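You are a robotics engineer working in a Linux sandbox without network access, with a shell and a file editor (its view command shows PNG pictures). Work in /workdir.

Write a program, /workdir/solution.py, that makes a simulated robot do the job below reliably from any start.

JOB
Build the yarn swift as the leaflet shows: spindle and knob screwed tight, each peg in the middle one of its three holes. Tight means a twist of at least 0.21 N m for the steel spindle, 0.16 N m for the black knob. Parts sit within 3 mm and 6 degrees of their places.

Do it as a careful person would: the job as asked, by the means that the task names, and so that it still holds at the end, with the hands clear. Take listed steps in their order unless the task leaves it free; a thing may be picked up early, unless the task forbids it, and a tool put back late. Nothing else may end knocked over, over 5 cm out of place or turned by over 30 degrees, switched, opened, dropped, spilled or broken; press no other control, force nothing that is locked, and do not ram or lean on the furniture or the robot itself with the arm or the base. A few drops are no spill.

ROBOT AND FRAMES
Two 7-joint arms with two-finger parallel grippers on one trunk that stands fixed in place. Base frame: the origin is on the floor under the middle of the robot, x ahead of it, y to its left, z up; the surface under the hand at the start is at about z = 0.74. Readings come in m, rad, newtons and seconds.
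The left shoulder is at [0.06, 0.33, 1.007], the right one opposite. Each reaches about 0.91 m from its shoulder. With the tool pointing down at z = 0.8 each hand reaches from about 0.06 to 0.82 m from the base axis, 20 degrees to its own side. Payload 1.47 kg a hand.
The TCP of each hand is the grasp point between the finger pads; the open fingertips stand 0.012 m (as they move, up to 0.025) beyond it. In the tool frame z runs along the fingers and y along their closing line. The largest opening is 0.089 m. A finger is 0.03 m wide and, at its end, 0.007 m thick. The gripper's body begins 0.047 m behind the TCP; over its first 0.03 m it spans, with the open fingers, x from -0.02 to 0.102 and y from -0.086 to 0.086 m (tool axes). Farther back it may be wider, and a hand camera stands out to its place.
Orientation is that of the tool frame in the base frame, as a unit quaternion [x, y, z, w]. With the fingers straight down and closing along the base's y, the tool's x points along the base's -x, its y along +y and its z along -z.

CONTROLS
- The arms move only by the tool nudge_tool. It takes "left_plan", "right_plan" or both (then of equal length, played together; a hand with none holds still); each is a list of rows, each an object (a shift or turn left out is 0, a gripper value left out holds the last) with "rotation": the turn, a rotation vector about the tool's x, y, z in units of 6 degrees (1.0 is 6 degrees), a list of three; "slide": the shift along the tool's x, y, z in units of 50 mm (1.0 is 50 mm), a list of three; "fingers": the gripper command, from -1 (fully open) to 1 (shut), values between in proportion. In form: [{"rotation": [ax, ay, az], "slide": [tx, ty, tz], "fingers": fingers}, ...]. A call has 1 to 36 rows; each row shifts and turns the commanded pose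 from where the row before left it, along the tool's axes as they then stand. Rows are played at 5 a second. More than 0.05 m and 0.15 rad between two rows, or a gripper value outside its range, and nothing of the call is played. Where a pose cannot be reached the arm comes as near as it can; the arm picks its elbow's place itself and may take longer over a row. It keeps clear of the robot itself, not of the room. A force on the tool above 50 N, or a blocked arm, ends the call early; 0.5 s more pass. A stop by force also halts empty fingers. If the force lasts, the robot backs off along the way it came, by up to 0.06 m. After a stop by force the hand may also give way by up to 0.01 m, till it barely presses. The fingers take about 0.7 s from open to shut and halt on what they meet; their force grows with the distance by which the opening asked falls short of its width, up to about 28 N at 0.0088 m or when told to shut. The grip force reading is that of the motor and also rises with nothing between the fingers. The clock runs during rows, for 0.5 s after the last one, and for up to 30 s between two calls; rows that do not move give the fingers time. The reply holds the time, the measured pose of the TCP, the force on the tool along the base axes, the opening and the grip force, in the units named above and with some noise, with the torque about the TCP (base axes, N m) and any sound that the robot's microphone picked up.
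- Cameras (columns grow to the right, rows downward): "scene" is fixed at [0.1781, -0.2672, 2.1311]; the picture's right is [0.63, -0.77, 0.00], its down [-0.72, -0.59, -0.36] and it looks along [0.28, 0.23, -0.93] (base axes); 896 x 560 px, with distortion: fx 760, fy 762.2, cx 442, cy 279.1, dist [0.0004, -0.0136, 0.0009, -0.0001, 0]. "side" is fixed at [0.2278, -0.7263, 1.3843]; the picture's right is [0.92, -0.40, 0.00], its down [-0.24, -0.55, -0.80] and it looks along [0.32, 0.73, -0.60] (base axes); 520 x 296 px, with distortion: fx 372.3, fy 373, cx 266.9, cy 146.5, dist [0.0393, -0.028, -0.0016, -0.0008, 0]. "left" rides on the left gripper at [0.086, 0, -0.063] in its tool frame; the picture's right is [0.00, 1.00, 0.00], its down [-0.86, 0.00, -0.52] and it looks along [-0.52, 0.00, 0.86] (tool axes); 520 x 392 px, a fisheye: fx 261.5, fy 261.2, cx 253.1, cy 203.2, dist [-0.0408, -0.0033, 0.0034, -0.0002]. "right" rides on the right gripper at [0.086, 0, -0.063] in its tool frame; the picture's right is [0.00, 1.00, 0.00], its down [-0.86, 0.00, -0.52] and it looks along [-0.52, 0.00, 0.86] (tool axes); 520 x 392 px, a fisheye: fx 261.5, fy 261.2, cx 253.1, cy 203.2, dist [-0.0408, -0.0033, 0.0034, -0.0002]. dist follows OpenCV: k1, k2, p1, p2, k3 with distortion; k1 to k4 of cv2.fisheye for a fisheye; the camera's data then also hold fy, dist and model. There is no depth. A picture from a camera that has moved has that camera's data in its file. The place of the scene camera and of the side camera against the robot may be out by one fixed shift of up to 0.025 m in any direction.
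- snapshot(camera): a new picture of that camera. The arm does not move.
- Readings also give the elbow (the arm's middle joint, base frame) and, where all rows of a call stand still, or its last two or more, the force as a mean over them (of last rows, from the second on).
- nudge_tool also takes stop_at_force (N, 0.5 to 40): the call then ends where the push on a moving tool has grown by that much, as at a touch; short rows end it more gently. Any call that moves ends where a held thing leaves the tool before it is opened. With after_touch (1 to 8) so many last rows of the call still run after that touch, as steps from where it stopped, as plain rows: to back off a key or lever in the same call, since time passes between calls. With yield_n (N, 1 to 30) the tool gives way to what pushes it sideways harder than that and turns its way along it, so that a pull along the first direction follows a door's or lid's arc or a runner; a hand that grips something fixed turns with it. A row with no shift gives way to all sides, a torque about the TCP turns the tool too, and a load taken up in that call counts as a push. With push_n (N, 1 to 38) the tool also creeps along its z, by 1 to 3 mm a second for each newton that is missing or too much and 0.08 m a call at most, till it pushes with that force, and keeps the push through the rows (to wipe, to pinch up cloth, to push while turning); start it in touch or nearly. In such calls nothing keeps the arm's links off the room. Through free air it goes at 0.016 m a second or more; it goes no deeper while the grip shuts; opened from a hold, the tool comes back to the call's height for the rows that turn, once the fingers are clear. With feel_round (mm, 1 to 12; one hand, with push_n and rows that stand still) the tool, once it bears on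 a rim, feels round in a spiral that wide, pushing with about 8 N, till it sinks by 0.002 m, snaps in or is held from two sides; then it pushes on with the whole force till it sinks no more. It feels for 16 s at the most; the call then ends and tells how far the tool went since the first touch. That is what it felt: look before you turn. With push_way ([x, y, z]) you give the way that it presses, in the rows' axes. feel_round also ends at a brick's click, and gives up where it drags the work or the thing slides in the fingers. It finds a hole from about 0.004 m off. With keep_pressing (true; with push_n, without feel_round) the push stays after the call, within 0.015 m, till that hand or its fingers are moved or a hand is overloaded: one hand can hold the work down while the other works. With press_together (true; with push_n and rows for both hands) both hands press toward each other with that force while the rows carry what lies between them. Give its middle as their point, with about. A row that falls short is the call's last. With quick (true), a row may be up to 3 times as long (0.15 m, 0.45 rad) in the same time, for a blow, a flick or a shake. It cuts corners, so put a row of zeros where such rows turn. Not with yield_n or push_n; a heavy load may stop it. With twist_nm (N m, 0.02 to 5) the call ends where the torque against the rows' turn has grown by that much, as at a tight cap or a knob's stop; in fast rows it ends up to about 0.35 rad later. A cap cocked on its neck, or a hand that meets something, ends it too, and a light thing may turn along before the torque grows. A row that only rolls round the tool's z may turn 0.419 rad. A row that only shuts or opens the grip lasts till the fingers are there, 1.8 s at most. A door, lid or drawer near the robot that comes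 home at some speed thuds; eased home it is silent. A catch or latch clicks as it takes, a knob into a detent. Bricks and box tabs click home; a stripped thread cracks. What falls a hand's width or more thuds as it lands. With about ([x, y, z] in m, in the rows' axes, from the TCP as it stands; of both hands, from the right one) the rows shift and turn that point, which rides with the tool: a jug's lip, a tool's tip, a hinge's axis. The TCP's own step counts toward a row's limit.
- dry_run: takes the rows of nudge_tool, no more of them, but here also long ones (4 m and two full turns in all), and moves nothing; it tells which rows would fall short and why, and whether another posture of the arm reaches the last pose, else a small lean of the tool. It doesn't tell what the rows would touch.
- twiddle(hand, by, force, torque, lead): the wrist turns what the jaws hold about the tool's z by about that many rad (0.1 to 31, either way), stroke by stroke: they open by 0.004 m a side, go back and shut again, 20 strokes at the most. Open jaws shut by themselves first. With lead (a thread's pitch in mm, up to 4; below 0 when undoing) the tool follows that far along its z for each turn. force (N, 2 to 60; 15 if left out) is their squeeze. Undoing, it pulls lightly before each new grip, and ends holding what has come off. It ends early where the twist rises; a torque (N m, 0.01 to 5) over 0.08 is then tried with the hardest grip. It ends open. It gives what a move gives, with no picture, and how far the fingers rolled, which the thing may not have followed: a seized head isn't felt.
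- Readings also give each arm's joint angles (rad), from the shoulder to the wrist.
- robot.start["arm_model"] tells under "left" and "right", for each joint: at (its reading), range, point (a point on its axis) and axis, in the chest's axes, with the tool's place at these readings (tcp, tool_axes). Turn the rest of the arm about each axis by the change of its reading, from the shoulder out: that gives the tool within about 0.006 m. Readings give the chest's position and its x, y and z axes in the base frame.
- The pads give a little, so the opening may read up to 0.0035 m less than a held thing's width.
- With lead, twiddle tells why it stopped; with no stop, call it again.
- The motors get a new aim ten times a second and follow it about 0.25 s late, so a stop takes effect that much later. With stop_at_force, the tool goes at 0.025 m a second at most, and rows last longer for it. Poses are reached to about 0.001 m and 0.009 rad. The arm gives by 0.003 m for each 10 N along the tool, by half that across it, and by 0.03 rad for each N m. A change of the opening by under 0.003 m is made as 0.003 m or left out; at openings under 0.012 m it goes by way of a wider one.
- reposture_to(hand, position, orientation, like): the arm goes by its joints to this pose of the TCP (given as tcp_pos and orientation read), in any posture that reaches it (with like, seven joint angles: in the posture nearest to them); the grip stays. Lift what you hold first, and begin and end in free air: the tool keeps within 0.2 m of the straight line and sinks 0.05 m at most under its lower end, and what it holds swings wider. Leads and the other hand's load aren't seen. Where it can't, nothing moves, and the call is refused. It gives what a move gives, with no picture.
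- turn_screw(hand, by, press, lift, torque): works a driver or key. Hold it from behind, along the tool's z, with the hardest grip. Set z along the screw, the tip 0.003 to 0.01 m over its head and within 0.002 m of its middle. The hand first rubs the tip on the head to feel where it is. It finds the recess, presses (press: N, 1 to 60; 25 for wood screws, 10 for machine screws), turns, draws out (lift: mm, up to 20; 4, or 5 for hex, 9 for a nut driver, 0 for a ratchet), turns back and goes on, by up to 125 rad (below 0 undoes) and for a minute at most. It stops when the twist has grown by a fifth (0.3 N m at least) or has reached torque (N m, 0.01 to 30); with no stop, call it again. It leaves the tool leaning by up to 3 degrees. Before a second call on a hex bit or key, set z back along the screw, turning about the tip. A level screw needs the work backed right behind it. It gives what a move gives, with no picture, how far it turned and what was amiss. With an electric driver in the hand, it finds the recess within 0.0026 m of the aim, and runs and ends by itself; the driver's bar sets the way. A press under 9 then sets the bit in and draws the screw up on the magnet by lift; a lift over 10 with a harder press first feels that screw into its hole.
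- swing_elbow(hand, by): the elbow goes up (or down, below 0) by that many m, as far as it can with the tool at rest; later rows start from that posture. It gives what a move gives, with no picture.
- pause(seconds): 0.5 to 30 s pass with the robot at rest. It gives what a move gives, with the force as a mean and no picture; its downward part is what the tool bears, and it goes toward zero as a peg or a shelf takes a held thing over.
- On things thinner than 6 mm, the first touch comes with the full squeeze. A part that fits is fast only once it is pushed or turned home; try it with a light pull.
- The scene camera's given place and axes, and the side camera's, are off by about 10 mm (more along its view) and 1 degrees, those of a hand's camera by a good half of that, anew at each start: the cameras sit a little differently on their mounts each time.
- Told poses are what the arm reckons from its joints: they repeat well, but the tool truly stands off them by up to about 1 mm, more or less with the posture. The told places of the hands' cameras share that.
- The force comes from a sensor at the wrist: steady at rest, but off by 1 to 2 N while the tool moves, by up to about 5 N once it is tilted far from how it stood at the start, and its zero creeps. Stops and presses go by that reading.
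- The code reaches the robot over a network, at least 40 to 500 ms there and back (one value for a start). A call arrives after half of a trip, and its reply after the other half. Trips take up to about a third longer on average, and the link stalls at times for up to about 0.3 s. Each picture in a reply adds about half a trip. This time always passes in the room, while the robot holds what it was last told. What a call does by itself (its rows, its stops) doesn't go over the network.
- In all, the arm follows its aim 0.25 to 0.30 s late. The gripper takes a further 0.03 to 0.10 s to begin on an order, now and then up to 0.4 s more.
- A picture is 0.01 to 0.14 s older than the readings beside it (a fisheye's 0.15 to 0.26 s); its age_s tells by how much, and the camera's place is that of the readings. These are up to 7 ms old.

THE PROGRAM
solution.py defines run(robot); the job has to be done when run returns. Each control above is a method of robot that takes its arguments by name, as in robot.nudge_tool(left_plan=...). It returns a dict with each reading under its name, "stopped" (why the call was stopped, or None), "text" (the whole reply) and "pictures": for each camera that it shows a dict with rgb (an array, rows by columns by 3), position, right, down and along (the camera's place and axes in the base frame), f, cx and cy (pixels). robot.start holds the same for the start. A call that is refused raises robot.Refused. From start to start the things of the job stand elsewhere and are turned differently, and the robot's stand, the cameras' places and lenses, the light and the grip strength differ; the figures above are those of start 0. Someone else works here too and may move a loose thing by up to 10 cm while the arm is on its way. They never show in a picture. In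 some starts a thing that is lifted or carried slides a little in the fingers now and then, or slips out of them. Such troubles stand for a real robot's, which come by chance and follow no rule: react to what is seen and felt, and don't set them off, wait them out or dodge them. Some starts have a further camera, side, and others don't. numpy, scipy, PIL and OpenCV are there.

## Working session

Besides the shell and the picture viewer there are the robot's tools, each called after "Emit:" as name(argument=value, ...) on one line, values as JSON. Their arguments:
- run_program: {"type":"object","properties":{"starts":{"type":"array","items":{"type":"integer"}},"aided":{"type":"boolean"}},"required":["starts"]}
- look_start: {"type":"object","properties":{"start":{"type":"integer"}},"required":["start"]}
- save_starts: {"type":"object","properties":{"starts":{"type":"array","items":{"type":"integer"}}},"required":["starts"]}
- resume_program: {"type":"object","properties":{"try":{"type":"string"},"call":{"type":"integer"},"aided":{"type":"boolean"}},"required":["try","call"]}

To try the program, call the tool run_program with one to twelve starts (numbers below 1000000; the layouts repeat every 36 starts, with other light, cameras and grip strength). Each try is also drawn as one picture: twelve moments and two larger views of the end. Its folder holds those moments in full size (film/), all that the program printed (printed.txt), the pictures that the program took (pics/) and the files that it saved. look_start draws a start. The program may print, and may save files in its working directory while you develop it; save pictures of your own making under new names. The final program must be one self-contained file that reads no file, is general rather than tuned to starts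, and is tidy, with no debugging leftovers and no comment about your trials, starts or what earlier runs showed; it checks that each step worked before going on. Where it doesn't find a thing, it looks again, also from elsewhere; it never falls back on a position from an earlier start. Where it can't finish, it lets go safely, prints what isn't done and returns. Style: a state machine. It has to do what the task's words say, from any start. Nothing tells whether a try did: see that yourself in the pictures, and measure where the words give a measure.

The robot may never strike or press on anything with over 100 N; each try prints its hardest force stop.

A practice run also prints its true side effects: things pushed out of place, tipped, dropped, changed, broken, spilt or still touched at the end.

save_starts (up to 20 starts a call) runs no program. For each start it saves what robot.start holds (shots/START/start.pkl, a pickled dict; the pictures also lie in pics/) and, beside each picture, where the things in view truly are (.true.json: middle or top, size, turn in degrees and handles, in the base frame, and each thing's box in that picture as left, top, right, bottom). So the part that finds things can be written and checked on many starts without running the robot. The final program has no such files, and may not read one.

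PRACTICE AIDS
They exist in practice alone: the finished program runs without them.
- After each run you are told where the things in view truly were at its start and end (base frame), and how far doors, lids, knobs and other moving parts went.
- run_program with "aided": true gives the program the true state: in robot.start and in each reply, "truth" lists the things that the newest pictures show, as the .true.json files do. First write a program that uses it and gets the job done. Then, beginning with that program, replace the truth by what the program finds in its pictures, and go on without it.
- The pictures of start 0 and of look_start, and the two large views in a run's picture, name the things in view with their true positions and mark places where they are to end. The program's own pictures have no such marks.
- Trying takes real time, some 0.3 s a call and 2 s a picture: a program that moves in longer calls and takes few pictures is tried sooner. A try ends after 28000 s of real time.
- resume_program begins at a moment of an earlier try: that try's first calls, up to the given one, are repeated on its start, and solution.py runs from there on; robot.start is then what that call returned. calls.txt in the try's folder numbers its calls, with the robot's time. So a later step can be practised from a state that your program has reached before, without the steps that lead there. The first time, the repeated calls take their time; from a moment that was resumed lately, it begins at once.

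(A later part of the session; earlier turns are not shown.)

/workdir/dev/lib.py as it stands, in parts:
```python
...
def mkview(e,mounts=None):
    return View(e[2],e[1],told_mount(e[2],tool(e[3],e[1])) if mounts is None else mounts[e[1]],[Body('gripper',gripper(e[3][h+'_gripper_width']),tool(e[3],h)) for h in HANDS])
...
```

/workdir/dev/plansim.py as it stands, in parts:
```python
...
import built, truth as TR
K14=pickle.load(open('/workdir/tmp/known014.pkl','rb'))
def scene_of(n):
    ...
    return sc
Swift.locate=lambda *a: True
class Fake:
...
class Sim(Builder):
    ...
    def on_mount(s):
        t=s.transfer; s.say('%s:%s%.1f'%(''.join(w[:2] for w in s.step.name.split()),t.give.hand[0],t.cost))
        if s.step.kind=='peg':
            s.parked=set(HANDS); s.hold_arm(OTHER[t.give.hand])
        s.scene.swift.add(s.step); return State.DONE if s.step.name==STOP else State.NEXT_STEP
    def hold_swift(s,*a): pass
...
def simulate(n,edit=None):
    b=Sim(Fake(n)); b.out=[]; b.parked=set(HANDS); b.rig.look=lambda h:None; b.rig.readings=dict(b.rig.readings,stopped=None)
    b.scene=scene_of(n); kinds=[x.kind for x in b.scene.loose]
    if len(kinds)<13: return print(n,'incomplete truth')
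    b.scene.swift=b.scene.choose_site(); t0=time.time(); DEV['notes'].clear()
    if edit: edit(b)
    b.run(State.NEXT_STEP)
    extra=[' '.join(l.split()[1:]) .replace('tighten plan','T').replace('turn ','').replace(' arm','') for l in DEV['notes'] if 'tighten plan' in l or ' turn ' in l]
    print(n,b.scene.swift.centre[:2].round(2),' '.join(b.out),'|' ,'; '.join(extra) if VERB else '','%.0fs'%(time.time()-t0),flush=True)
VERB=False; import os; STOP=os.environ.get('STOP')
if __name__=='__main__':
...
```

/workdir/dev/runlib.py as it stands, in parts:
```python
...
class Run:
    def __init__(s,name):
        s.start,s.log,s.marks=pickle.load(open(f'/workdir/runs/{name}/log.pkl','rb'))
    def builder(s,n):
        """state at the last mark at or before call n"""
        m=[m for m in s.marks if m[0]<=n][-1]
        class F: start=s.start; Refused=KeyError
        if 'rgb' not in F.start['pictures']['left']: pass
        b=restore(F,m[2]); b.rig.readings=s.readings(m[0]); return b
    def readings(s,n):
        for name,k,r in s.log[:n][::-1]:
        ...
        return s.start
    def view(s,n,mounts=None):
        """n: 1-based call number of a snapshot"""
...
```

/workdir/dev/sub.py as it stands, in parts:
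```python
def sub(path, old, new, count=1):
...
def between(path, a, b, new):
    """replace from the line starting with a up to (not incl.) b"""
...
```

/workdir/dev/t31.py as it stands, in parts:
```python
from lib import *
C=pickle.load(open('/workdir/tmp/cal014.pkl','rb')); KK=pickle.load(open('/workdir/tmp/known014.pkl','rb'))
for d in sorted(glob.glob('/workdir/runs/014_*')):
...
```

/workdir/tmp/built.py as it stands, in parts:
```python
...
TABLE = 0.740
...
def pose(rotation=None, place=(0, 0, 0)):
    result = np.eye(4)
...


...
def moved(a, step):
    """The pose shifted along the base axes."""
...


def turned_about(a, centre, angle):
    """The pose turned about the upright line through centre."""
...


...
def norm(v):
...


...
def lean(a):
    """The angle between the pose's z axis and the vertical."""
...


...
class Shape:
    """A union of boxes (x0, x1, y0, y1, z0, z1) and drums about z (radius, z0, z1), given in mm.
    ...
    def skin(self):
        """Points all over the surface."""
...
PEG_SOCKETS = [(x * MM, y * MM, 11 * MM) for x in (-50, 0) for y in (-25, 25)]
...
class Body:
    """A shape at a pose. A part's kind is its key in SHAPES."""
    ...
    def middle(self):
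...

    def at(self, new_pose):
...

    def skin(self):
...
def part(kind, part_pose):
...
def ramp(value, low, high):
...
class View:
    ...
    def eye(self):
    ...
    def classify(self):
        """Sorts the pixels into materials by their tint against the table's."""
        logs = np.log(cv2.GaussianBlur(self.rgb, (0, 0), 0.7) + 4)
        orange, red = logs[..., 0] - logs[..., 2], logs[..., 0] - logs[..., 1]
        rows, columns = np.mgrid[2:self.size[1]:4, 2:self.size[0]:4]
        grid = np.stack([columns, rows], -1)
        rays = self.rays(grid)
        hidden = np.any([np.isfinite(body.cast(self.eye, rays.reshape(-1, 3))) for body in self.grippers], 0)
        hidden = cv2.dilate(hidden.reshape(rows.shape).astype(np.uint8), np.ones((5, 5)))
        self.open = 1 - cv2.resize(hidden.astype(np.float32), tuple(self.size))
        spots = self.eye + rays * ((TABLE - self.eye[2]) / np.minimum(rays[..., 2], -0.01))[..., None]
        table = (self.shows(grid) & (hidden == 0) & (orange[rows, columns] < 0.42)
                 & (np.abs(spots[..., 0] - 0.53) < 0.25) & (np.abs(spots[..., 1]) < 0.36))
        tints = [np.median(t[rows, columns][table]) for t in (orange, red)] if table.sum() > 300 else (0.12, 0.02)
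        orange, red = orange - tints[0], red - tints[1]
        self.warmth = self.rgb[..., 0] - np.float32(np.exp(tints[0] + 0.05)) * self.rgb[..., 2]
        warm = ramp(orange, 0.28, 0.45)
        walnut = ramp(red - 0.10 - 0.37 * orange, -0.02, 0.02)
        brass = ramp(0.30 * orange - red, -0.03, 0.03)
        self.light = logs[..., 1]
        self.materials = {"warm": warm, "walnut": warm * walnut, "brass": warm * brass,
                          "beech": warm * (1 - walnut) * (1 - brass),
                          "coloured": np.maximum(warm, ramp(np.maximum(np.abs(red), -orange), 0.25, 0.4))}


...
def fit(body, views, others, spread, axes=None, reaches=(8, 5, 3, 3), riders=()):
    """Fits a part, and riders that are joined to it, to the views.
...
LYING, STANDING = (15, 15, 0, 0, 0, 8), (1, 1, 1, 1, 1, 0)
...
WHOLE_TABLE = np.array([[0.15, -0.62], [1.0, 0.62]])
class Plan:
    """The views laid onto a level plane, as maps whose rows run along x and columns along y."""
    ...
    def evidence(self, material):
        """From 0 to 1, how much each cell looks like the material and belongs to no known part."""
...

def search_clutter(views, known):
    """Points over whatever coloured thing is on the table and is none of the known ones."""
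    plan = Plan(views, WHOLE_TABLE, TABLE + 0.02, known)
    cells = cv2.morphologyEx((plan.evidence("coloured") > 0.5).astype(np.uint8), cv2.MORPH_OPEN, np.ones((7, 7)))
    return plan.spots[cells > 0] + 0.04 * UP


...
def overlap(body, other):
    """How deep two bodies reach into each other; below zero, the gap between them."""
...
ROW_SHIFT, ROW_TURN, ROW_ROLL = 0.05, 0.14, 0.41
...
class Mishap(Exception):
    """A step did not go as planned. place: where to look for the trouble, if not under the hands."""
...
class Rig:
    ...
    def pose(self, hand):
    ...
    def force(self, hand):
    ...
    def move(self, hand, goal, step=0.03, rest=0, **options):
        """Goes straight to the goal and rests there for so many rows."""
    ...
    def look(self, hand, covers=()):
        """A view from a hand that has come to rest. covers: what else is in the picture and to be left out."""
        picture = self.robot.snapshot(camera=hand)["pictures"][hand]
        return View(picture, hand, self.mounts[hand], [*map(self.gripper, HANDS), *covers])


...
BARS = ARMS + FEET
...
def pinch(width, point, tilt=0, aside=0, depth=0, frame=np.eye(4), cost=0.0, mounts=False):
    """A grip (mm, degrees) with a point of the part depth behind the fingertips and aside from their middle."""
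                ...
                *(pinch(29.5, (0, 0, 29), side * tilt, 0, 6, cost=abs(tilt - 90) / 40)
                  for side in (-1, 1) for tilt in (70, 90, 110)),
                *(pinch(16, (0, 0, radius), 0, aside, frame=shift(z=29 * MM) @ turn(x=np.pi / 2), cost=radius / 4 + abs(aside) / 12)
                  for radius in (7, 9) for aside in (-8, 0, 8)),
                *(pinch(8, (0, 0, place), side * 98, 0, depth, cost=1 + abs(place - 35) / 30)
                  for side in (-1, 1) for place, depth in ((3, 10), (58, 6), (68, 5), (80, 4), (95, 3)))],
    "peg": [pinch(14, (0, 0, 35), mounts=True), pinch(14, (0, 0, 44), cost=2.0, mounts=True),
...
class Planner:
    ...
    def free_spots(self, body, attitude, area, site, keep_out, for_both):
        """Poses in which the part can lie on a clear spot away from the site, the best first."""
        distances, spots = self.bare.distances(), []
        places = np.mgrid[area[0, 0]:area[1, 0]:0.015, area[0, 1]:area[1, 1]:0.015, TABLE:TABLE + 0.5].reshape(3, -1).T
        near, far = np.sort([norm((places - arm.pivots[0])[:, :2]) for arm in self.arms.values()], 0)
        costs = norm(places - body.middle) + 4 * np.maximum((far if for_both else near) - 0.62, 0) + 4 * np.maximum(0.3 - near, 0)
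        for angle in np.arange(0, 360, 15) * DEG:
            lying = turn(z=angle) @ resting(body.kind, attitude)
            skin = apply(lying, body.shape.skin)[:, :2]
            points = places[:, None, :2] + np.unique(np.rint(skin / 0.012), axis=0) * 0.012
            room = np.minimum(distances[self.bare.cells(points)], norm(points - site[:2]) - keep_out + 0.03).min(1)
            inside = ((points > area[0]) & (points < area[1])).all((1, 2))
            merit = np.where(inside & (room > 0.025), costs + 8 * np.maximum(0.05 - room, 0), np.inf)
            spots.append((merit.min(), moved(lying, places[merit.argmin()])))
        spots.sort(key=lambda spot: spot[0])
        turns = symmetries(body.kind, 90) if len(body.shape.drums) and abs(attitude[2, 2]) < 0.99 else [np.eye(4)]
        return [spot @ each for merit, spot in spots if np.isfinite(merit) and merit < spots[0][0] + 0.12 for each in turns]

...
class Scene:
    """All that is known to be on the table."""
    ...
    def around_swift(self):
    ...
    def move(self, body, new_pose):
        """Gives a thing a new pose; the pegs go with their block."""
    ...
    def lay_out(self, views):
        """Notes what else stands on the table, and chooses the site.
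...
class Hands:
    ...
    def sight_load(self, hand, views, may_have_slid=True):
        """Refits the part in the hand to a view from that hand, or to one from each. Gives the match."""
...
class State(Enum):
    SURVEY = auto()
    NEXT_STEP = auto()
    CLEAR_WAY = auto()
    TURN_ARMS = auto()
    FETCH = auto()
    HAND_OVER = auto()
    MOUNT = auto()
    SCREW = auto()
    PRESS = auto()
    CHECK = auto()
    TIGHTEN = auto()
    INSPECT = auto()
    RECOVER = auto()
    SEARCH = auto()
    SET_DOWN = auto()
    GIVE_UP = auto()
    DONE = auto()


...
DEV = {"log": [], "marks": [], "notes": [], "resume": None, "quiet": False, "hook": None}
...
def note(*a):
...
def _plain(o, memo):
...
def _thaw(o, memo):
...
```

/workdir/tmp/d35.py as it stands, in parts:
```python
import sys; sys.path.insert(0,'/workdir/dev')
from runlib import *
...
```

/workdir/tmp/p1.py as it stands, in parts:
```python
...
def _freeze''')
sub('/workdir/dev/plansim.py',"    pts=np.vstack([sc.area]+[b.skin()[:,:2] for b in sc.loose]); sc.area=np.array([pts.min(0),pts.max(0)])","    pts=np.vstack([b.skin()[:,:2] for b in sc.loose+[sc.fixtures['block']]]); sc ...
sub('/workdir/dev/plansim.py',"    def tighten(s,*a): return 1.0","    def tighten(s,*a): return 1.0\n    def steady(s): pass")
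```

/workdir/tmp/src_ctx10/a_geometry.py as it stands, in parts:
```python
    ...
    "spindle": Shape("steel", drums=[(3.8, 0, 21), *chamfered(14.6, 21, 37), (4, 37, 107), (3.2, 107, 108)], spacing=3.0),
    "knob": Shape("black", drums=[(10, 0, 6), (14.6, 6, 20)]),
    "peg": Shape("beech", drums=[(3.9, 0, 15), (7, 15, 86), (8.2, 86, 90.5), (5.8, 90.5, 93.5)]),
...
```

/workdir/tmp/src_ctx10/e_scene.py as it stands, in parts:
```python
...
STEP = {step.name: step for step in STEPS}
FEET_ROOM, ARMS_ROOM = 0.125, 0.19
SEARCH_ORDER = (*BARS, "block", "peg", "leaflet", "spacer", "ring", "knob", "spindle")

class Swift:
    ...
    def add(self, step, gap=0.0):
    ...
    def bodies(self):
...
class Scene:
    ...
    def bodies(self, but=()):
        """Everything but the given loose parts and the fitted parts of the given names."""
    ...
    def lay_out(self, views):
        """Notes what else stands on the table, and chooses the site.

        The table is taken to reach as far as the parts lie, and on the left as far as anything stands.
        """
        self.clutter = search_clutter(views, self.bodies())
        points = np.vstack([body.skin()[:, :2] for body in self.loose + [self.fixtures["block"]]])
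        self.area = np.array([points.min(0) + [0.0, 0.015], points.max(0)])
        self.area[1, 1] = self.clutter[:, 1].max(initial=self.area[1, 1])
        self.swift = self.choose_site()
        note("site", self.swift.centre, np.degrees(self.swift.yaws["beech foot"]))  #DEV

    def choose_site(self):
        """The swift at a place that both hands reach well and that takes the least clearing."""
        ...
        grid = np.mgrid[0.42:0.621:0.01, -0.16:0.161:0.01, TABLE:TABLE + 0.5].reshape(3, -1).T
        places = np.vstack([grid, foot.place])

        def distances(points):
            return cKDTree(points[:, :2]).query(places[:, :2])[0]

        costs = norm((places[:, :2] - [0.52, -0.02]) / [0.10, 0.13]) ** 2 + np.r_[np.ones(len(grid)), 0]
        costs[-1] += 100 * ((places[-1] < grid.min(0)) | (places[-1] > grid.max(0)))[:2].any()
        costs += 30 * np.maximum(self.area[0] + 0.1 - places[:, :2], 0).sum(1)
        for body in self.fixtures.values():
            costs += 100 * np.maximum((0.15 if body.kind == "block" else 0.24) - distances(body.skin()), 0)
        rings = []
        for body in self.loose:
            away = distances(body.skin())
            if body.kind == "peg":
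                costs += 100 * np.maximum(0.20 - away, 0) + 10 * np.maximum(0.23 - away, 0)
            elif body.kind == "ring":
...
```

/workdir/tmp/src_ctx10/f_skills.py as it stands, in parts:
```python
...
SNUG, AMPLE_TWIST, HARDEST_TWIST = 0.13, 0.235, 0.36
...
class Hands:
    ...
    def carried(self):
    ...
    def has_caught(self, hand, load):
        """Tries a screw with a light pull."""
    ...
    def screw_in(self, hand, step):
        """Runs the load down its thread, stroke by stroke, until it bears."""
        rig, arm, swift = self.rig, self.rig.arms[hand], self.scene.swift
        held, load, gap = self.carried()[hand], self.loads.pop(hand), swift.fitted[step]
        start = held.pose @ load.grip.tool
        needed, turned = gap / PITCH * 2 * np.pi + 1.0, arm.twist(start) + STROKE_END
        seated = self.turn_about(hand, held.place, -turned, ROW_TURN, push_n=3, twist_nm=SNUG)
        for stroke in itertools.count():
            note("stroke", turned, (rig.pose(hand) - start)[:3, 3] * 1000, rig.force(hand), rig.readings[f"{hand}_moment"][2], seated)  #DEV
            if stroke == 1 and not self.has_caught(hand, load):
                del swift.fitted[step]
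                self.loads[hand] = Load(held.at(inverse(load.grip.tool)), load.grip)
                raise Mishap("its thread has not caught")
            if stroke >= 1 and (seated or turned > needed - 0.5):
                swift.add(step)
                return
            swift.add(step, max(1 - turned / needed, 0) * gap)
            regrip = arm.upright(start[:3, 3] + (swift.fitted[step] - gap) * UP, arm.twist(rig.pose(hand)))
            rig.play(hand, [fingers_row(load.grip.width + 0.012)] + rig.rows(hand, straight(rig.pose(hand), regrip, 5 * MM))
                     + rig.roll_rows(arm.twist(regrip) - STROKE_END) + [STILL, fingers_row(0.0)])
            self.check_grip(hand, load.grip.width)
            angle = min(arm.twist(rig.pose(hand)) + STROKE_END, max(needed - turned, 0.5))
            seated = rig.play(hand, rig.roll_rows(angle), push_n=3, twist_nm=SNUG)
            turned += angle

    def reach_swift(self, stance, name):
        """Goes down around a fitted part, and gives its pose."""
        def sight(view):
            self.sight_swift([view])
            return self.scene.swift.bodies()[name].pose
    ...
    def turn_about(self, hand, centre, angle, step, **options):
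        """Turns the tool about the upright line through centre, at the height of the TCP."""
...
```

```bash
cd /workdir; cat > tmp/p8.py <<'E'
import sys; sys.path.insert(0,'/workdir/dev'); from sub import *
sub(V,'''                          "beech": warm * (1 - walnut) * (1 - brass),
''','''                          "beech": warm * (1 - walnut) * (1 - brass), "table": ramp(np.abs(red), 0.06, 0.03),
''')
sub(V,'''def search_clutter(views, known):''','''def search_table(views):
    """Points along the two middle lines of the table top, as far as the views show it."""
    plan = Plan(views, WHOLE_TABLE, TABLE, [])
    top = plan.evidence("table") > 0.5
    return plan.spots[np.outer(top.mean(1) > 0.3, top.mean(0) > 0.3)]


def search_clutter(views, known):''')
sub(V,'"""Points along the two middle lines of the table top, as far as the views show it."""','"""Points over the table top, as far as the views show it."""')
between(S,'''        """Notes what else stands on the table, and chooses the site.
''','''        self.swift = self.choose_site()
        note("site"''','''        """Notes how far the table can be used and what else stands on it, and chooses the site."""
        self.clutter = search_clutter(views, self.bodies())
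        points = np.vstack([search_table(views)] + [body.skin() for body in self.loose])[:, :2]
        self.area = np.array([points.min(0) + TABLE_MARGIN, points.max(0) - TABLE_MARGIN])
''')
sub(S,'FEET_ROOM, ARMS_ROOM = 0.125, 0.19\n','FEET_ROOM, ARMS_ROOM, TABLE_MARGIN = 0.125, 0.19, 0.04\n')
sub(S,'self.area[0] + 0.1 - places','self.area[0] + 0.12 - places')
sub(P,'''+ 4 * np.maximum(0.3 - near, 0)
''','''+ 4 * np.maximum(0.3 - near, 0)
        costs += 20 * np.maximum(0.31 - places[:, 0], 0)
''')
sub(P,'for side in (-1, 1) for tilt in (70, 90, 110)),','for side in (-1, 1) for tilt in (70, 90, 110, 125)),')
sub(P,'''                *(pinch(8, (0, 0, place), side * 98, 0, depth, cost=1 + abs(place - 35) / 30)
                  for side in (-1, 1) for place, depth in ((3, 10), (58, 6), (68, 5), (80, 4), (95, 3)))],''',
'''                *(pinch(8, (0, 0, place), side * tilt, 0, depth, cost=1 + abs(place - 35) / 30 + abs(tilt - 98) / 30)
                  for side in (-1, 1) for place, tilt, depth in (
                      (3, 98, 10), (3, 120, 9), (58, 98, 6), (68, 98, 5), (80, 98, 4), (95, 98, 3),
                      (57, 80, 4), (57, 68, 2), (72, 80, 2.5), (72, 68, 0)))],''')
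between(K,'''        seated = self.turn_about(hand, held.place, -turned''','''            swift.add(step, max(1 - turned''','''        self.turn_about(hand, held.place, -turned, ROW_TURN, push_n=3, twist_nm=SNUG)
        note("stroke", turned, (rig.pose(hand) - start)[:3, 3] * 1000, rig.force(hand))  #DEV
        if not self.has_caught(hand, load):
            del swift.fitted[step]
            raise Mishap("its thread has not caught")
        del self.loads[hand]
        while True:
''')
sub(K,'held, load, gap = self.carried()[hand], self.loads.pop(hand), swift.fitted[step]','held, load, gap = self.carried()[hand], self.loads[hand], swift.fitted[step]')
sub(K,'''            turned += angle
''','''            turned += angle
            note("stroke", turned, (rig.pose(hand) - start)[:3, 3] * 1000, rig.force(hand), rig.readings[f"{hand}_moment"][2], seated)  #DEV
            if seated or turned > needed - 0.5:
                swift.add(step)
                return
''')
E
cat dev/sub.py; python3 tmp/p8.py; awk '/def has_caught/,/def reach_swift/' src/f_skills.py; awk '/def lay_out/,/def choose_site/' src/e_scene.py
```

```text
def sub(path, old, new, count=1):
    s=open(path).read(); assert s.count(old)>=1, (path, old[:60]); open(path,'w').write(s.replace(old,new,count))
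def between(path, a, b, new):
    """replace from the line starting with a up to (not incl.) b"""
    s=open(path).read(); i=s.index(a); j=s.index(b,i+1) if b else len(s); open(path,'w').write(s[:i]+new+s[j:])
G,V,A,P,S,K,M=['/workdir/src/'+n for n in ('a_geometry.py','b_vision.py','c_arms.py','d_plan.py','e_scene.py','f_skills.py','g_machine.py')]
    def has_caught(self, hand, load):
        """Tries a screw with a light pull."""
        rig, start = self.rig, self.rig.pose(hand)
        caught = (rig.move(hand, moved(start, 8 * MM * UP), 0.7 * MM, rest=2, stop_at_force=1.8)
                  or rig.force(hand)[2] < load.hanging - 1.0)
        note("pull", caught, (rig.pose(hand) - start)[2, 3] * 1000, rig.force(hand)[2] - load.hanging)  #DEV
        if caught:
            rig.move(hand, moved(start, 1 * MM * UP), 1.5 * MM)
        return caught

    def screw_in(self, hand, step):
        """Runs the load down its thread, stroke by stroke, until it bears."""
        rig, arm, swift = self.rig, self.rig.arms[hand], self.scene.swift
        held, load, gap = self.carried()[hand], self.loads[hand], swift.fitted[step]
        start = held.pose @ load.grip.tool
        needed, turned = gap / PITCH * 2 * np.pi + 1.0, arm.twist(start) + STROKE_END
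        self.turn_about(hand, held.place, -turned, ROW_TURN, push_n=3, twist_nm=SNUG)
        note("stroke", turned, (rig.pose(hand) - start)[:3, 3] * 1000, rig.force(hand))  #DEV
        if not self.has_caught(hand, load):
            del swift.fitted[step]
            raise Mishap("its thread has not caught")
        del self.loads[hand]
        while True:
            swift.add(step, max(1 - turned / needed, 0) * gap)
            regrip = arm.upright(start[:3, 3] + (swift.fitted[step] - gap) * UP, arm.twist(rig.pose(hand)))
            rig.play(hand, [fingers_row(load.grip.width + 0.012)] + rig.rows(hand, straight(rig.pose(hand), regrip, 5 * MM))
                     + rig.roll_rows(arm.twist(regrip) - STROKE_END) + [STILL, fingers_row(0.0)])
            self.check_grip(hand, load.grip.width)
            angle = min(arm.twist(rig.pose(hand)) + STROKE_END, max(needed - turned, 0.5))
            seated = rig.play(hand, rig.roll_rows(angle), push_n=3, twist_nm=SNUG)
            turned += angle
            note("stroke", turned, (rig.pose(hand) - start)[:3, 3] * 1000, rig.force(hand), rig.readings[f"{hand}_moment"][2], seated)  #DEV
            if seated or turned > needed - 0.5:
                swift.add(step)
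                return

    def reach_swift(self, stance, name):
    def lay_out(self, views):
        """Notes how far the table can be used and what else stands on it, and chooses the site."""
        self.clutter = search_clutter(views, self.bodies())
        points = np.vstack([search_table(views)] + [body.skin() for body in self.loose])[:, :2]
        self.area = np.array([points.min(0) + TABLE_MARGIN, points.max(0) - TABLE_MARGIN])
        self.swift = self.choose_site()
        note("site", self.swift.centre, np.degrees(self.swift.yaws["beech foot"]))  #DEV

    def choose_site(self):
```

```bash
cd /workdir; cat > dev/mkscenes.py <<'E'
"""cache surveyed scenes of all layouts (with the present lay_out) for plansim"""
from runlib import *
import built
out={}
for d in sorted(glob.glob('/workdir/runs/0*_start*'),reverse=True):
    name=d.split('/')[-1]; n=int(name.split('start')[1])%36
    if n in out or int(name[:3])<25: continue
    try:
        R=Run(name); k=[m for m in R.marks if m[1]=='NEXT_STEP'][0]
        if R.marks[0][1]!='SURVEY': continue
        b=R.builder(k[0]); views=[R.view(i+1,b.rig.mounts) for i in range(30) if R.log[i][0]=='snapshot']
    except Exception as e: print(name,'skip',repr(e)[:60]); continue
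    old=b.scene.area; b.scene.swift=None; b.scene.lay_out(views); out[n]=built._plain(b.scene,{})
    print(n,name,old.ravel().round(2),b.scene.area.ravel().round(2),b.scene.swift.centre[:2].round(2),len(b.scene.loose),list(b.scene.fixtures),flush=True)
K14=pickle.load(open('/workdir/tmp/known014.pkl','rb')); C=pickle.load(open('/workdir/tmp/cal014.pkl','rb'))
for key in K14:
    n=int(key.split('start')[1])
    if n in out: continue
    L=pickle.load(open(key+'/log.pkl','rb')); views=[mkview(e) for e in L if e[0]=='survey']; sc=Scene()
    for k,p in K14[key]:
        if k in('block','leaflet'): sc.fixtures[k]=part(k,p)
        elif k!='peg': sc.loose.append(part(k,p))
    sc.socketed={part('peg',np.eye(4)):s for s in PEG_SOCKETS}; sc.loose+=sc.socketed; sc.move(sc.fixtures['block'],sc.fixtures['block'].pose)
    sc.lay_out(views); out[n]=built._plain(sc,{}); print(n,'014',sc.area.ravel().round(2),len(sc.loose),list(sc.fixtures))
print(sorted(set(range(36))-set(out))); pickle.dump(out,open('/workdir/tmp/scenes.pkl','wb'))
E
cd dev; time python3 mkscenes.py
```

```text
032_start28 skip IndexError('list index out of range')
35 031_start35 [ 0.23 -0.26  0.88  0.62] [ 0.23 -0.48  0.94  0.58] [ 0.45 -0.09] 13 ['block', 'leaflet']
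32 031_start32 [ 0.33 -0.37  0.77  0.62] [ 0.23 -0.54  0.95  0.58] [ 0.53 -0.13] 13 ['block', 'leaflet']
30 031_start30 [ 0.25 -0.42  0.77  0.62] [ 0.23 -0.58  0.94  0.58] [ 0.55 -0.07] 13 ['block', 'leaflet']
29 031_start29 [ 0.31 -0.25  0.83  0.5 ] [ 0.23 -0.26  0.91  0.58] [0.48 0.01] 13 ['block', 'leaflet']
28 031_start28 [ 0.37 -0.31  0.9   0.62] [ 0.28 -0.31  0.93  0.58] [ 0.52 -0.02] 13 ['block', 'leaflet']
27 031_start27 [ 0.31 -0.42  0.76  0.62] [ 0.23 -0.41  0.95  0.58] [ 0.53 -0.08] 13 ['block', 'leaflet']
26 031_start26 [ 0.25 -0.27  0.78  0.62] [ 0.23 -0.36  0.94  0.58] [ 0.48 -0.11] 13 ['block', 'leaflet']
24 031_start24 [ 0.32 -0.34  0.81  0.62] [ 0.23 -0.36  0.95  0.58] [ 0.54 -0.02] 13 ['block', 'leaflet']
23 031_start23 [ 0.26 -0.41  0.85  0.62] [ 0.27 -0.41  0.96  0.58] [ 0.52 -0.1 ] 13 ['block', 'leaflet']
20 031_start20 [ 0.38 -0.28  0.89  0.62] [ 0.23 -0.53  0.94  0.58] [ 0.48 -0.07] 13 ['block', 'leaflet']
19 031_start19 [ 0.34 -0.3   0.82  0.62] [ 0.23 -0.31  0.94  0.58] [0.52 0.  ] 13 ['block', 'leaflet']
18 031_start18 [ 0.36 -0.3   0.83  0.62] [ 0.28 -0.31  0.95  0.58] [ 0.56 -0.06] 13 ['block', 'leaflet']
8 030_start8 [ 0.22 -0.32  0.79  0.62] [ 0.23 -0.36  0.95  0.58] [ 0.45 -0.1 ] 13 ['block', 'leaflet']
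5 030_start5 [ 0.35 -0.26  0.78  0.39] [ 0.23 -0.26  0.94  0.58] [ 0.53 -0.13] 13 ['block', 'leaflet']
21 030_start21 [ 0.32 -0.37  0.85  0.62] [ 0.23 -0.46  0.95  0.58] [ 0.49 -0.08] 13 ['block', 'leaflet']
2 030_start2 [ 0.22 -0.45  0.85  0.62] [ 0.23 -0.46  0.95  0.55] [ 0.49 -0.05] 13 ['block', 'leaflet']
17 030_start17 [ 0.36 -0.21  0.78  0.62] [ 0.23 -0.36  0.93  0.58] [ 0.53 -0.03] 13 ['block', 'leaflet']
16 030_start16 [ 0.28 -0.3   0.8   0.62] [ 0.28 -0.36  0.96  0.58] [ 0.52 -0.03] 13 ['block', 'leaflet']
1 030_start1 [ 0.24 -0.26  0.79  0.49] [ 0.23 -0.26  0.94  0.58] [ 0.54 -0.02] 13 ['block', 'leaflet']
9 029_start9 [ 0.38 -0.36  0.83  0.62] [ 0.28 -0.41  0.96  0.58] [ 0.52 -0.03] 13 ['block', 'leaflet']
6 029_start6 [ 0.44 -0.39  0.82  0.62] [ 0.28 -0.41  0.96  0.58] [ 0.59 -0.04] 13 ['block', 'leaflet']
34 029_start34 [ 0.23 -0.31  0.82  0.62] [ 0.23 -0.31  0.93  0.58] [ 0.48 -0.05] 13 ['block', 'leaflet']
15 029_start15 [ 0.37 -0.32  0.78  0.62] [ 0.23 -0.31  0.94  0.58] [ 0.48 -0.05] 13 ['block', 'leaflet']
14 029_start14 [ 0.34 -0.39  0.82  0.62] [ 0.28 -0.58  0.96  0.58] [ 0.52 -0.05] 13 ['block', 'leaflet']
13 029_start13 [ 0.3  -0.36  0.85  0.62] [ 0.23 -0.4   0.94  0.58] [ 0.56 -0.02] 13 ['block', 'leaflet']
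10 029_start10 [ 0.33 -0.28  0.88  0.62] [ 0.23 -0.41  0.92  0.58] [ 0.53 -0.09] 13 ['block', 'leaflet']
11 028_start11 [ 0.29 -0.36  0.76  0.62] [ 0.23 -0.36  0.94  0.58] [ 0.52 -0.03] 13 ['block', 'leaflet']
027_start3 skip IndexError('list index out of range')
026_start3 skip IndexError('list index out of range')
7 025_start7 [ 0.3  -0.33  0.81  0.4 ] [ 0.28 -0.45  0.95  0.58] [ 0.51 -0.11] 13 ['block', 'leaflet']
4 025_start4 [ 0.26 -0.42  0.77  0.4 ] [ 0.23 -0.41  0.95  0.58] [ 0.52 -0.03] 13 ['block', 'leaflet']
3 025_start3 [ 0.3  -0.4   0.85  0.4 ] [ 0.28 -0.41  0.96  0.58] [ 0.52 -0.02] 13 ['block', 'leaflet']
0 014 [ 0.22 -0.37  0.96  0.58] 13 ['block', 'leaflet']
12 014 [ 0.23 -0.36  0.94  0.58] 13 ['block', 'leaflet']
22 014 [ 0.24 -0.4   0.93  0.58] 13 ['block', 'leaflet']
25 014 [ 0.23 -0.41  0.93  0.58] 13 ['block', 'leaflet']
31 014 [ 0.24 -0.42  0.93  0.58] 13 ['block', 'leaflet']
33 014 [ 0.23 -0.36  0.95  0.58] 13 ['block', 'leaflet']
[]
real	0m55.787s
user	0m47.294s
sys	0m2.687s
```

```bash
cd /workdir; cat > tmp/tab2.py <<'E'
import sys; sys.path.insert(0,'/workdir/dev')
from runlib import *
ims=[]
for name in sys.argv[1:]:
    R=Run(name); ns=[i+1 for i in range(30) if R.log[i][0]=='snapshot']; views=[R.view(n) for n in ns]
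    plan=Plan(views,WHOLE_TABLE,TABLE,[]); e=plan.evidence('table'); ims.append(cv2.resize(np.uint8(e[::-1,::-1]*255),None,fx=.6,fy=.6))
cv2.imwrite('/workdir/tmp/a.png',np.vstack([np.hstack(ims[i:i+4]) for i in range(0,len(ims),4)]))
E
python3 tmp/tab2.py 031_start{35,32,30,20,23,29} 029_start14 025_start7
```

```text
(no output)
```

View /workdir/tmp/a.png

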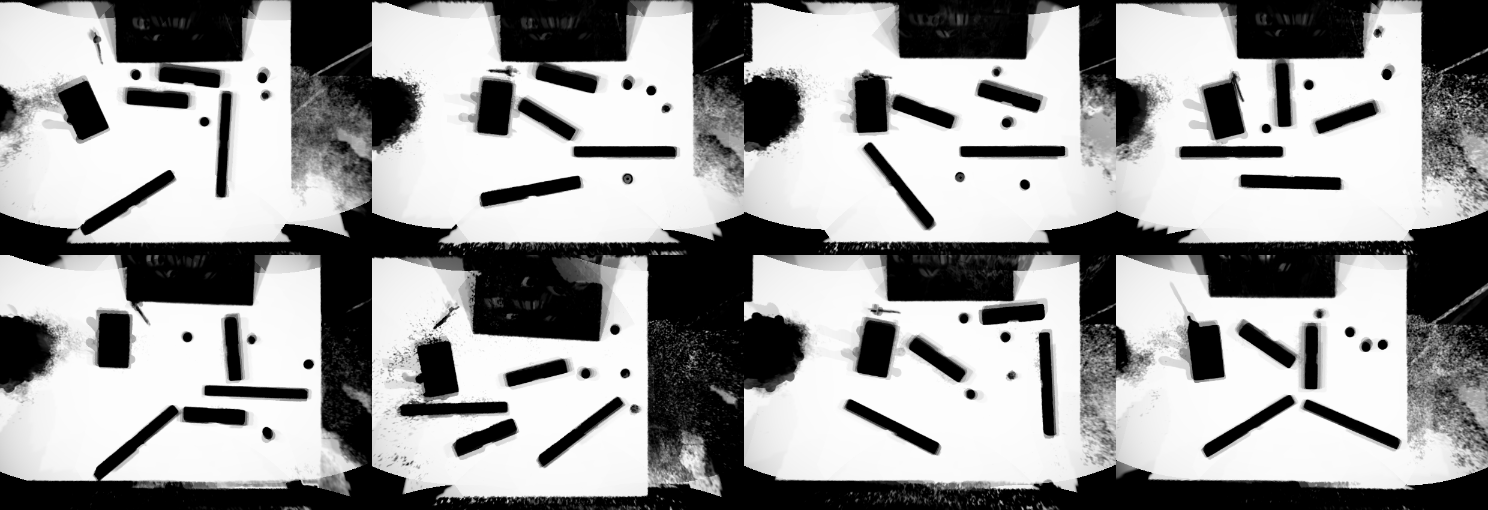

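```bash
cd /workdir; cat > tmp/p9.py <<'E'
import sys; sys.path.insert(0,'/workdir/dev'); from sub import *
between(S,'''        """Notes how far the table can be used''','''        self.swift = self.choose_site()
        note("site"''','''        """Notes how far the table can be used and what else stands on it, and chooses the site.

        Toward the wall and on the right, where the floor can look like it, it is used as far as the parts lie.
        """
        self.clutter = search_clutter(views, self.bodies())
        parts = np.vstack([body.skin() for body in self.loose])
        table = np.vstack([search_table(views), parts])
        self.area = np.array([[table[:, 0].min() + 0.04, parts[:, 1].min() + 0.015], [parts[:, 0].max(), table[:, 1].max() - 0.04]])
''')
sub(S,'FEET_ROOM, ARMS_ROOM, TABLE_MARGIN = 0.125, 0.19, 0.04\n','FEET_ROOM, ARMS_ROOM = 0.125, 0.19\n')
sub(S,'self.area[0] + 0.12 - places','self.area[0] + [0.14, 0.1] - places')
E
python3 tmp/p9.py; cd dev; python3 mkscenes.py > /dev/null; python3 - <<'E'
s=open('plansim.py').read()
i=s.index("K14=pickle"); j=s.index("Swift.locate=")
s=s[:i]+'''SCENES=pickle.load(open('/workdir/tmp/scenes.pkl','rb'))
def scene_of(n):
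    """n < 36: the surveyed layout; else that layout shaken by seed n"""
    sc=built._thaw(SCENES[n%36],{}); sc.swift=None; sc.socketed={b:s for b,s in sc.socketed.items()}
    if n>=36:
        rng=np.random.default_rng(n); things=[b for b in sc.loose if b not in sc.socketed]+[sc.fixtures['block']]
        for rep in range(3):
            for b in things:
                sp=[x for x in things if x.kind=='spindle'][0]
                if lean(sp.pose)<0.5 and b.kind in('spindle','block'): continue
                for _ in range(20):
                    new=moved(turned_about(b.pose,b.middle,rng.normal()*(0.25 if b.kind in BARS else 0.08 if b.kind=='block' else 2)),np.r_[rng.normal(size=2)*(0.008 if b.kind in('block','spindle') else 0.025),0]); c=b.at(new); sk=c.skin()
                    if sk[:,0].min()<sc.area[0,0]-0.02 or sk[:,1].min()<sc.area[0,1]-0.02 or c.middle[0]<0.32 or min(norm(c.middle[:2]-[0.06,y]) for y in(.33,-.33))>(0.79 if b.kind=='spindle' else 0.8): continue
                    if all(overlap(c,o)<-0.012 for o in sc.around_swift() if o is not b and o not in sc.socketed): sc.move(b,new); break
    return sc
'''+s[j:]
s=s.replace("s.scene.swift.add(s.step); return State.DONE","s.scene.swift.add(s.step); s.failures.clear(); return State.DONE")
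s=s.replace("    print(n,b.scene","    if QUIET and 'FAILED' not in b.out: return print(n,'ok',sum('ASIDE' in o for o in b.out),end='; ',flush=True)\n    print(n,b.scene")
s=s.replace("STOP=os.environ.get('STOP')","STOP=os.environ.get('STOP'); QUIET=os.environ.get('QUIET')")
open('plansim.py','w').write(s)
E
time python3 plansim.py 29 35
```

```text
spindle: tightened with 1.00 N m
knob: tightened with 1.00 N m
29 [0.48 0.01] ASIDE(walnut arm 2.2 g0.0) befo:l2.5 wafo:l3.3 g6 o51 c2.8 H0.81 sp:r6.5 sp:r3.4 lori:r3.3 bear:l3.1 waar:l2.7 upri:r9.9 kn:r4.2 pe1:l2.9 pe2:l2.5 pe3:l2.3 pe4:l2.4 | T 3.89 35; T 4.35 35; walnut left 1.71 -90.00; beech left 1.71 -90.00; walnut left 1.71 -90.00; beech left 1.81 -90.00 10s
spindle: tightened with 1.00 N m
knob: tightened with 1.00 N m
35 [ 0.45 -0.09] ASIDE(walnut arm 2.4 g0.0) befo:l3.3 wafo:r5.9 g32 o20 c10.7 H0.81 sp:r17.3 sp:r4.3 lori:r3.4 bear:l2.0 waar:l2.9 upri:l7.5 kn:r4.0 pe1:l3.0 pe2:l2.3 pe3:l2.5 pe4:l2.4 | T 3.85 39; T 4.40 39; walnut right 1.68 -90.00; beech left 2.04 -90.00; walnut left 2.04 -90.00; beech left 2.17 -90.00 13s
real	0m23.747s
user	0m22.416s
sys	0m0.754s
```

```bash
cd /workdir/dev; cat > t70.py <<'E'
from runlib import *
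import built
cases=[]
for d in sorted(glob.glob('/workdir/runs/029_*')+glob.glob('/workdir/runs/031_*')):
    R=Run(d.split('/')[-1]); ms=[m[0] for m in R.marks if m[1]=='MOUNT' and R.builder(m[0]).step.name=='knob']
    if not ms: continue
    n=ms[0]; b=R.builder(n); (h,load),=b.loads.items(); k=[i+1 for i in range(n,n+8) if R.log[i][0]=='snapshot'][0]
    kk=[i+1 for i in range(n-8,n) if R.log[i][0]=='snapshot'][-1]; b.rig.readings=R.readings(k)
    b0=R.builder(kk); cases.append((b,h,R.view(k),R.view(kk),[x for x in b0.scene.loose if x.kind=='knob'][0].pose,b0.scene.bodies(),load.body.pose.copy())); del R
for drums in ([(10,0,6),(14.6,6,20)],[(10,0,6),(14.2,6,20)],[(10,0,6),(13.9,6,20)],[(10,0,6),(14.3,6,19),(13.3,19,20)],[(10,0,6),(14.3,7,19),(12,19,20)],[(8,0,6),(14.1,6,20)]):
    sh=Shape("black",drums=drums); A=[];B=[]
    for b,h,v,v0,p0,others,lp in cases:
        b.loads[h].body=Body('knob',sh,lp.copy()); m=b.sight_load(h,[v],False); A.append((m.share,m.count,(b.loads[h].body.pose-lp)[0,3]*1000))
        m=fit(Body('knob',sh,p0),[v0],[o for o in others if o.kind!='knob'],LYING); B.append((m.share,m.count))
    A=np.array(A);B=np.array(B); print(drums,'hand',A.mean(0).round(2),A.min(0).round(2),A[:,2].std().round(2),'table',B.mean(0).round(2),B.min(0).round(2))
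E
python3 t70.py
```

```text
[(10, 0, 6), (14.6, 6, 20)] hand [ 0.75 17.71  0.1 ] [ 0.4  10.   -1.14] 0.55 table [ 0.94 40.94] [ 0.88 39.  ]
[(10, 0, 6), (14.2, 6, 20)] hand [ 0.86 20.53  0.08] [ 0.56 14.   -1.26] 0.53 table [ 0.97 40.82] [ 0.91 39.  ]
[(10, 0, 6), (13.9, 6, 20)] hand [ 0.89 22.65  0.07] [ 0.65 17.   -1.04] 0.53 table [ 0.92 38.94] [ 0.82 34.  ]
[(10, 0, 6), (14.3, 6, 19), (13.3, 19, 20)] hand [ 0.95 22.82 -0.47] [ 0.77 19.   -1.8 ] 0.51 table [ 0.97 40.94] [ 0.89 39.  ]
[(10, 0, 6), (14.3, 7, 19), (12, 19, 20)] hand [ 0.95 21.94 -0.36] [ 0.85 20.   -1.58] 0.53 table [ 0.97 40.76] [ 0.88 38.  ]
[(8, 0, 6), (14.1, 6, 20)] hand [ 0.94 21.47  0.2 ] [ 0.77 18.   -1.09] 0.5 table [ 0.96 40.47] [ 0.87 37.  ]
```

```bash
cd /workdir; sed -i 's/"knob": Shape("black", drums=\[(10, 0, 6), (14.6, 6, 20)\]),/"knob": Shape("black", drums=[(8, 0, 6), (14.1, 6, 20)]),/' src/a_geometry.py; grep -n '"knob": Shape' src/a_geometry.py; python3 dev/build.py dev; cd dev; (QUIET=1 nohup python3 plansim.py $(seq 0 35) $(seq 100 199) > ../tmp/stress1.txt 2>&1 &); sleep 5; (QUIET=1 nohup python3 plansim.py $(seq 200 339) > ../tmp/stress2.txt 2>&1 &); sleep 40; grep -v tightened ../tmp/stress1.txt | head
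```

```text
228:    "knob": Shape("black", drums=[(8, 0, 6), (14.1, 6, 20)]),
2686 lines
2 ok 2; 
```

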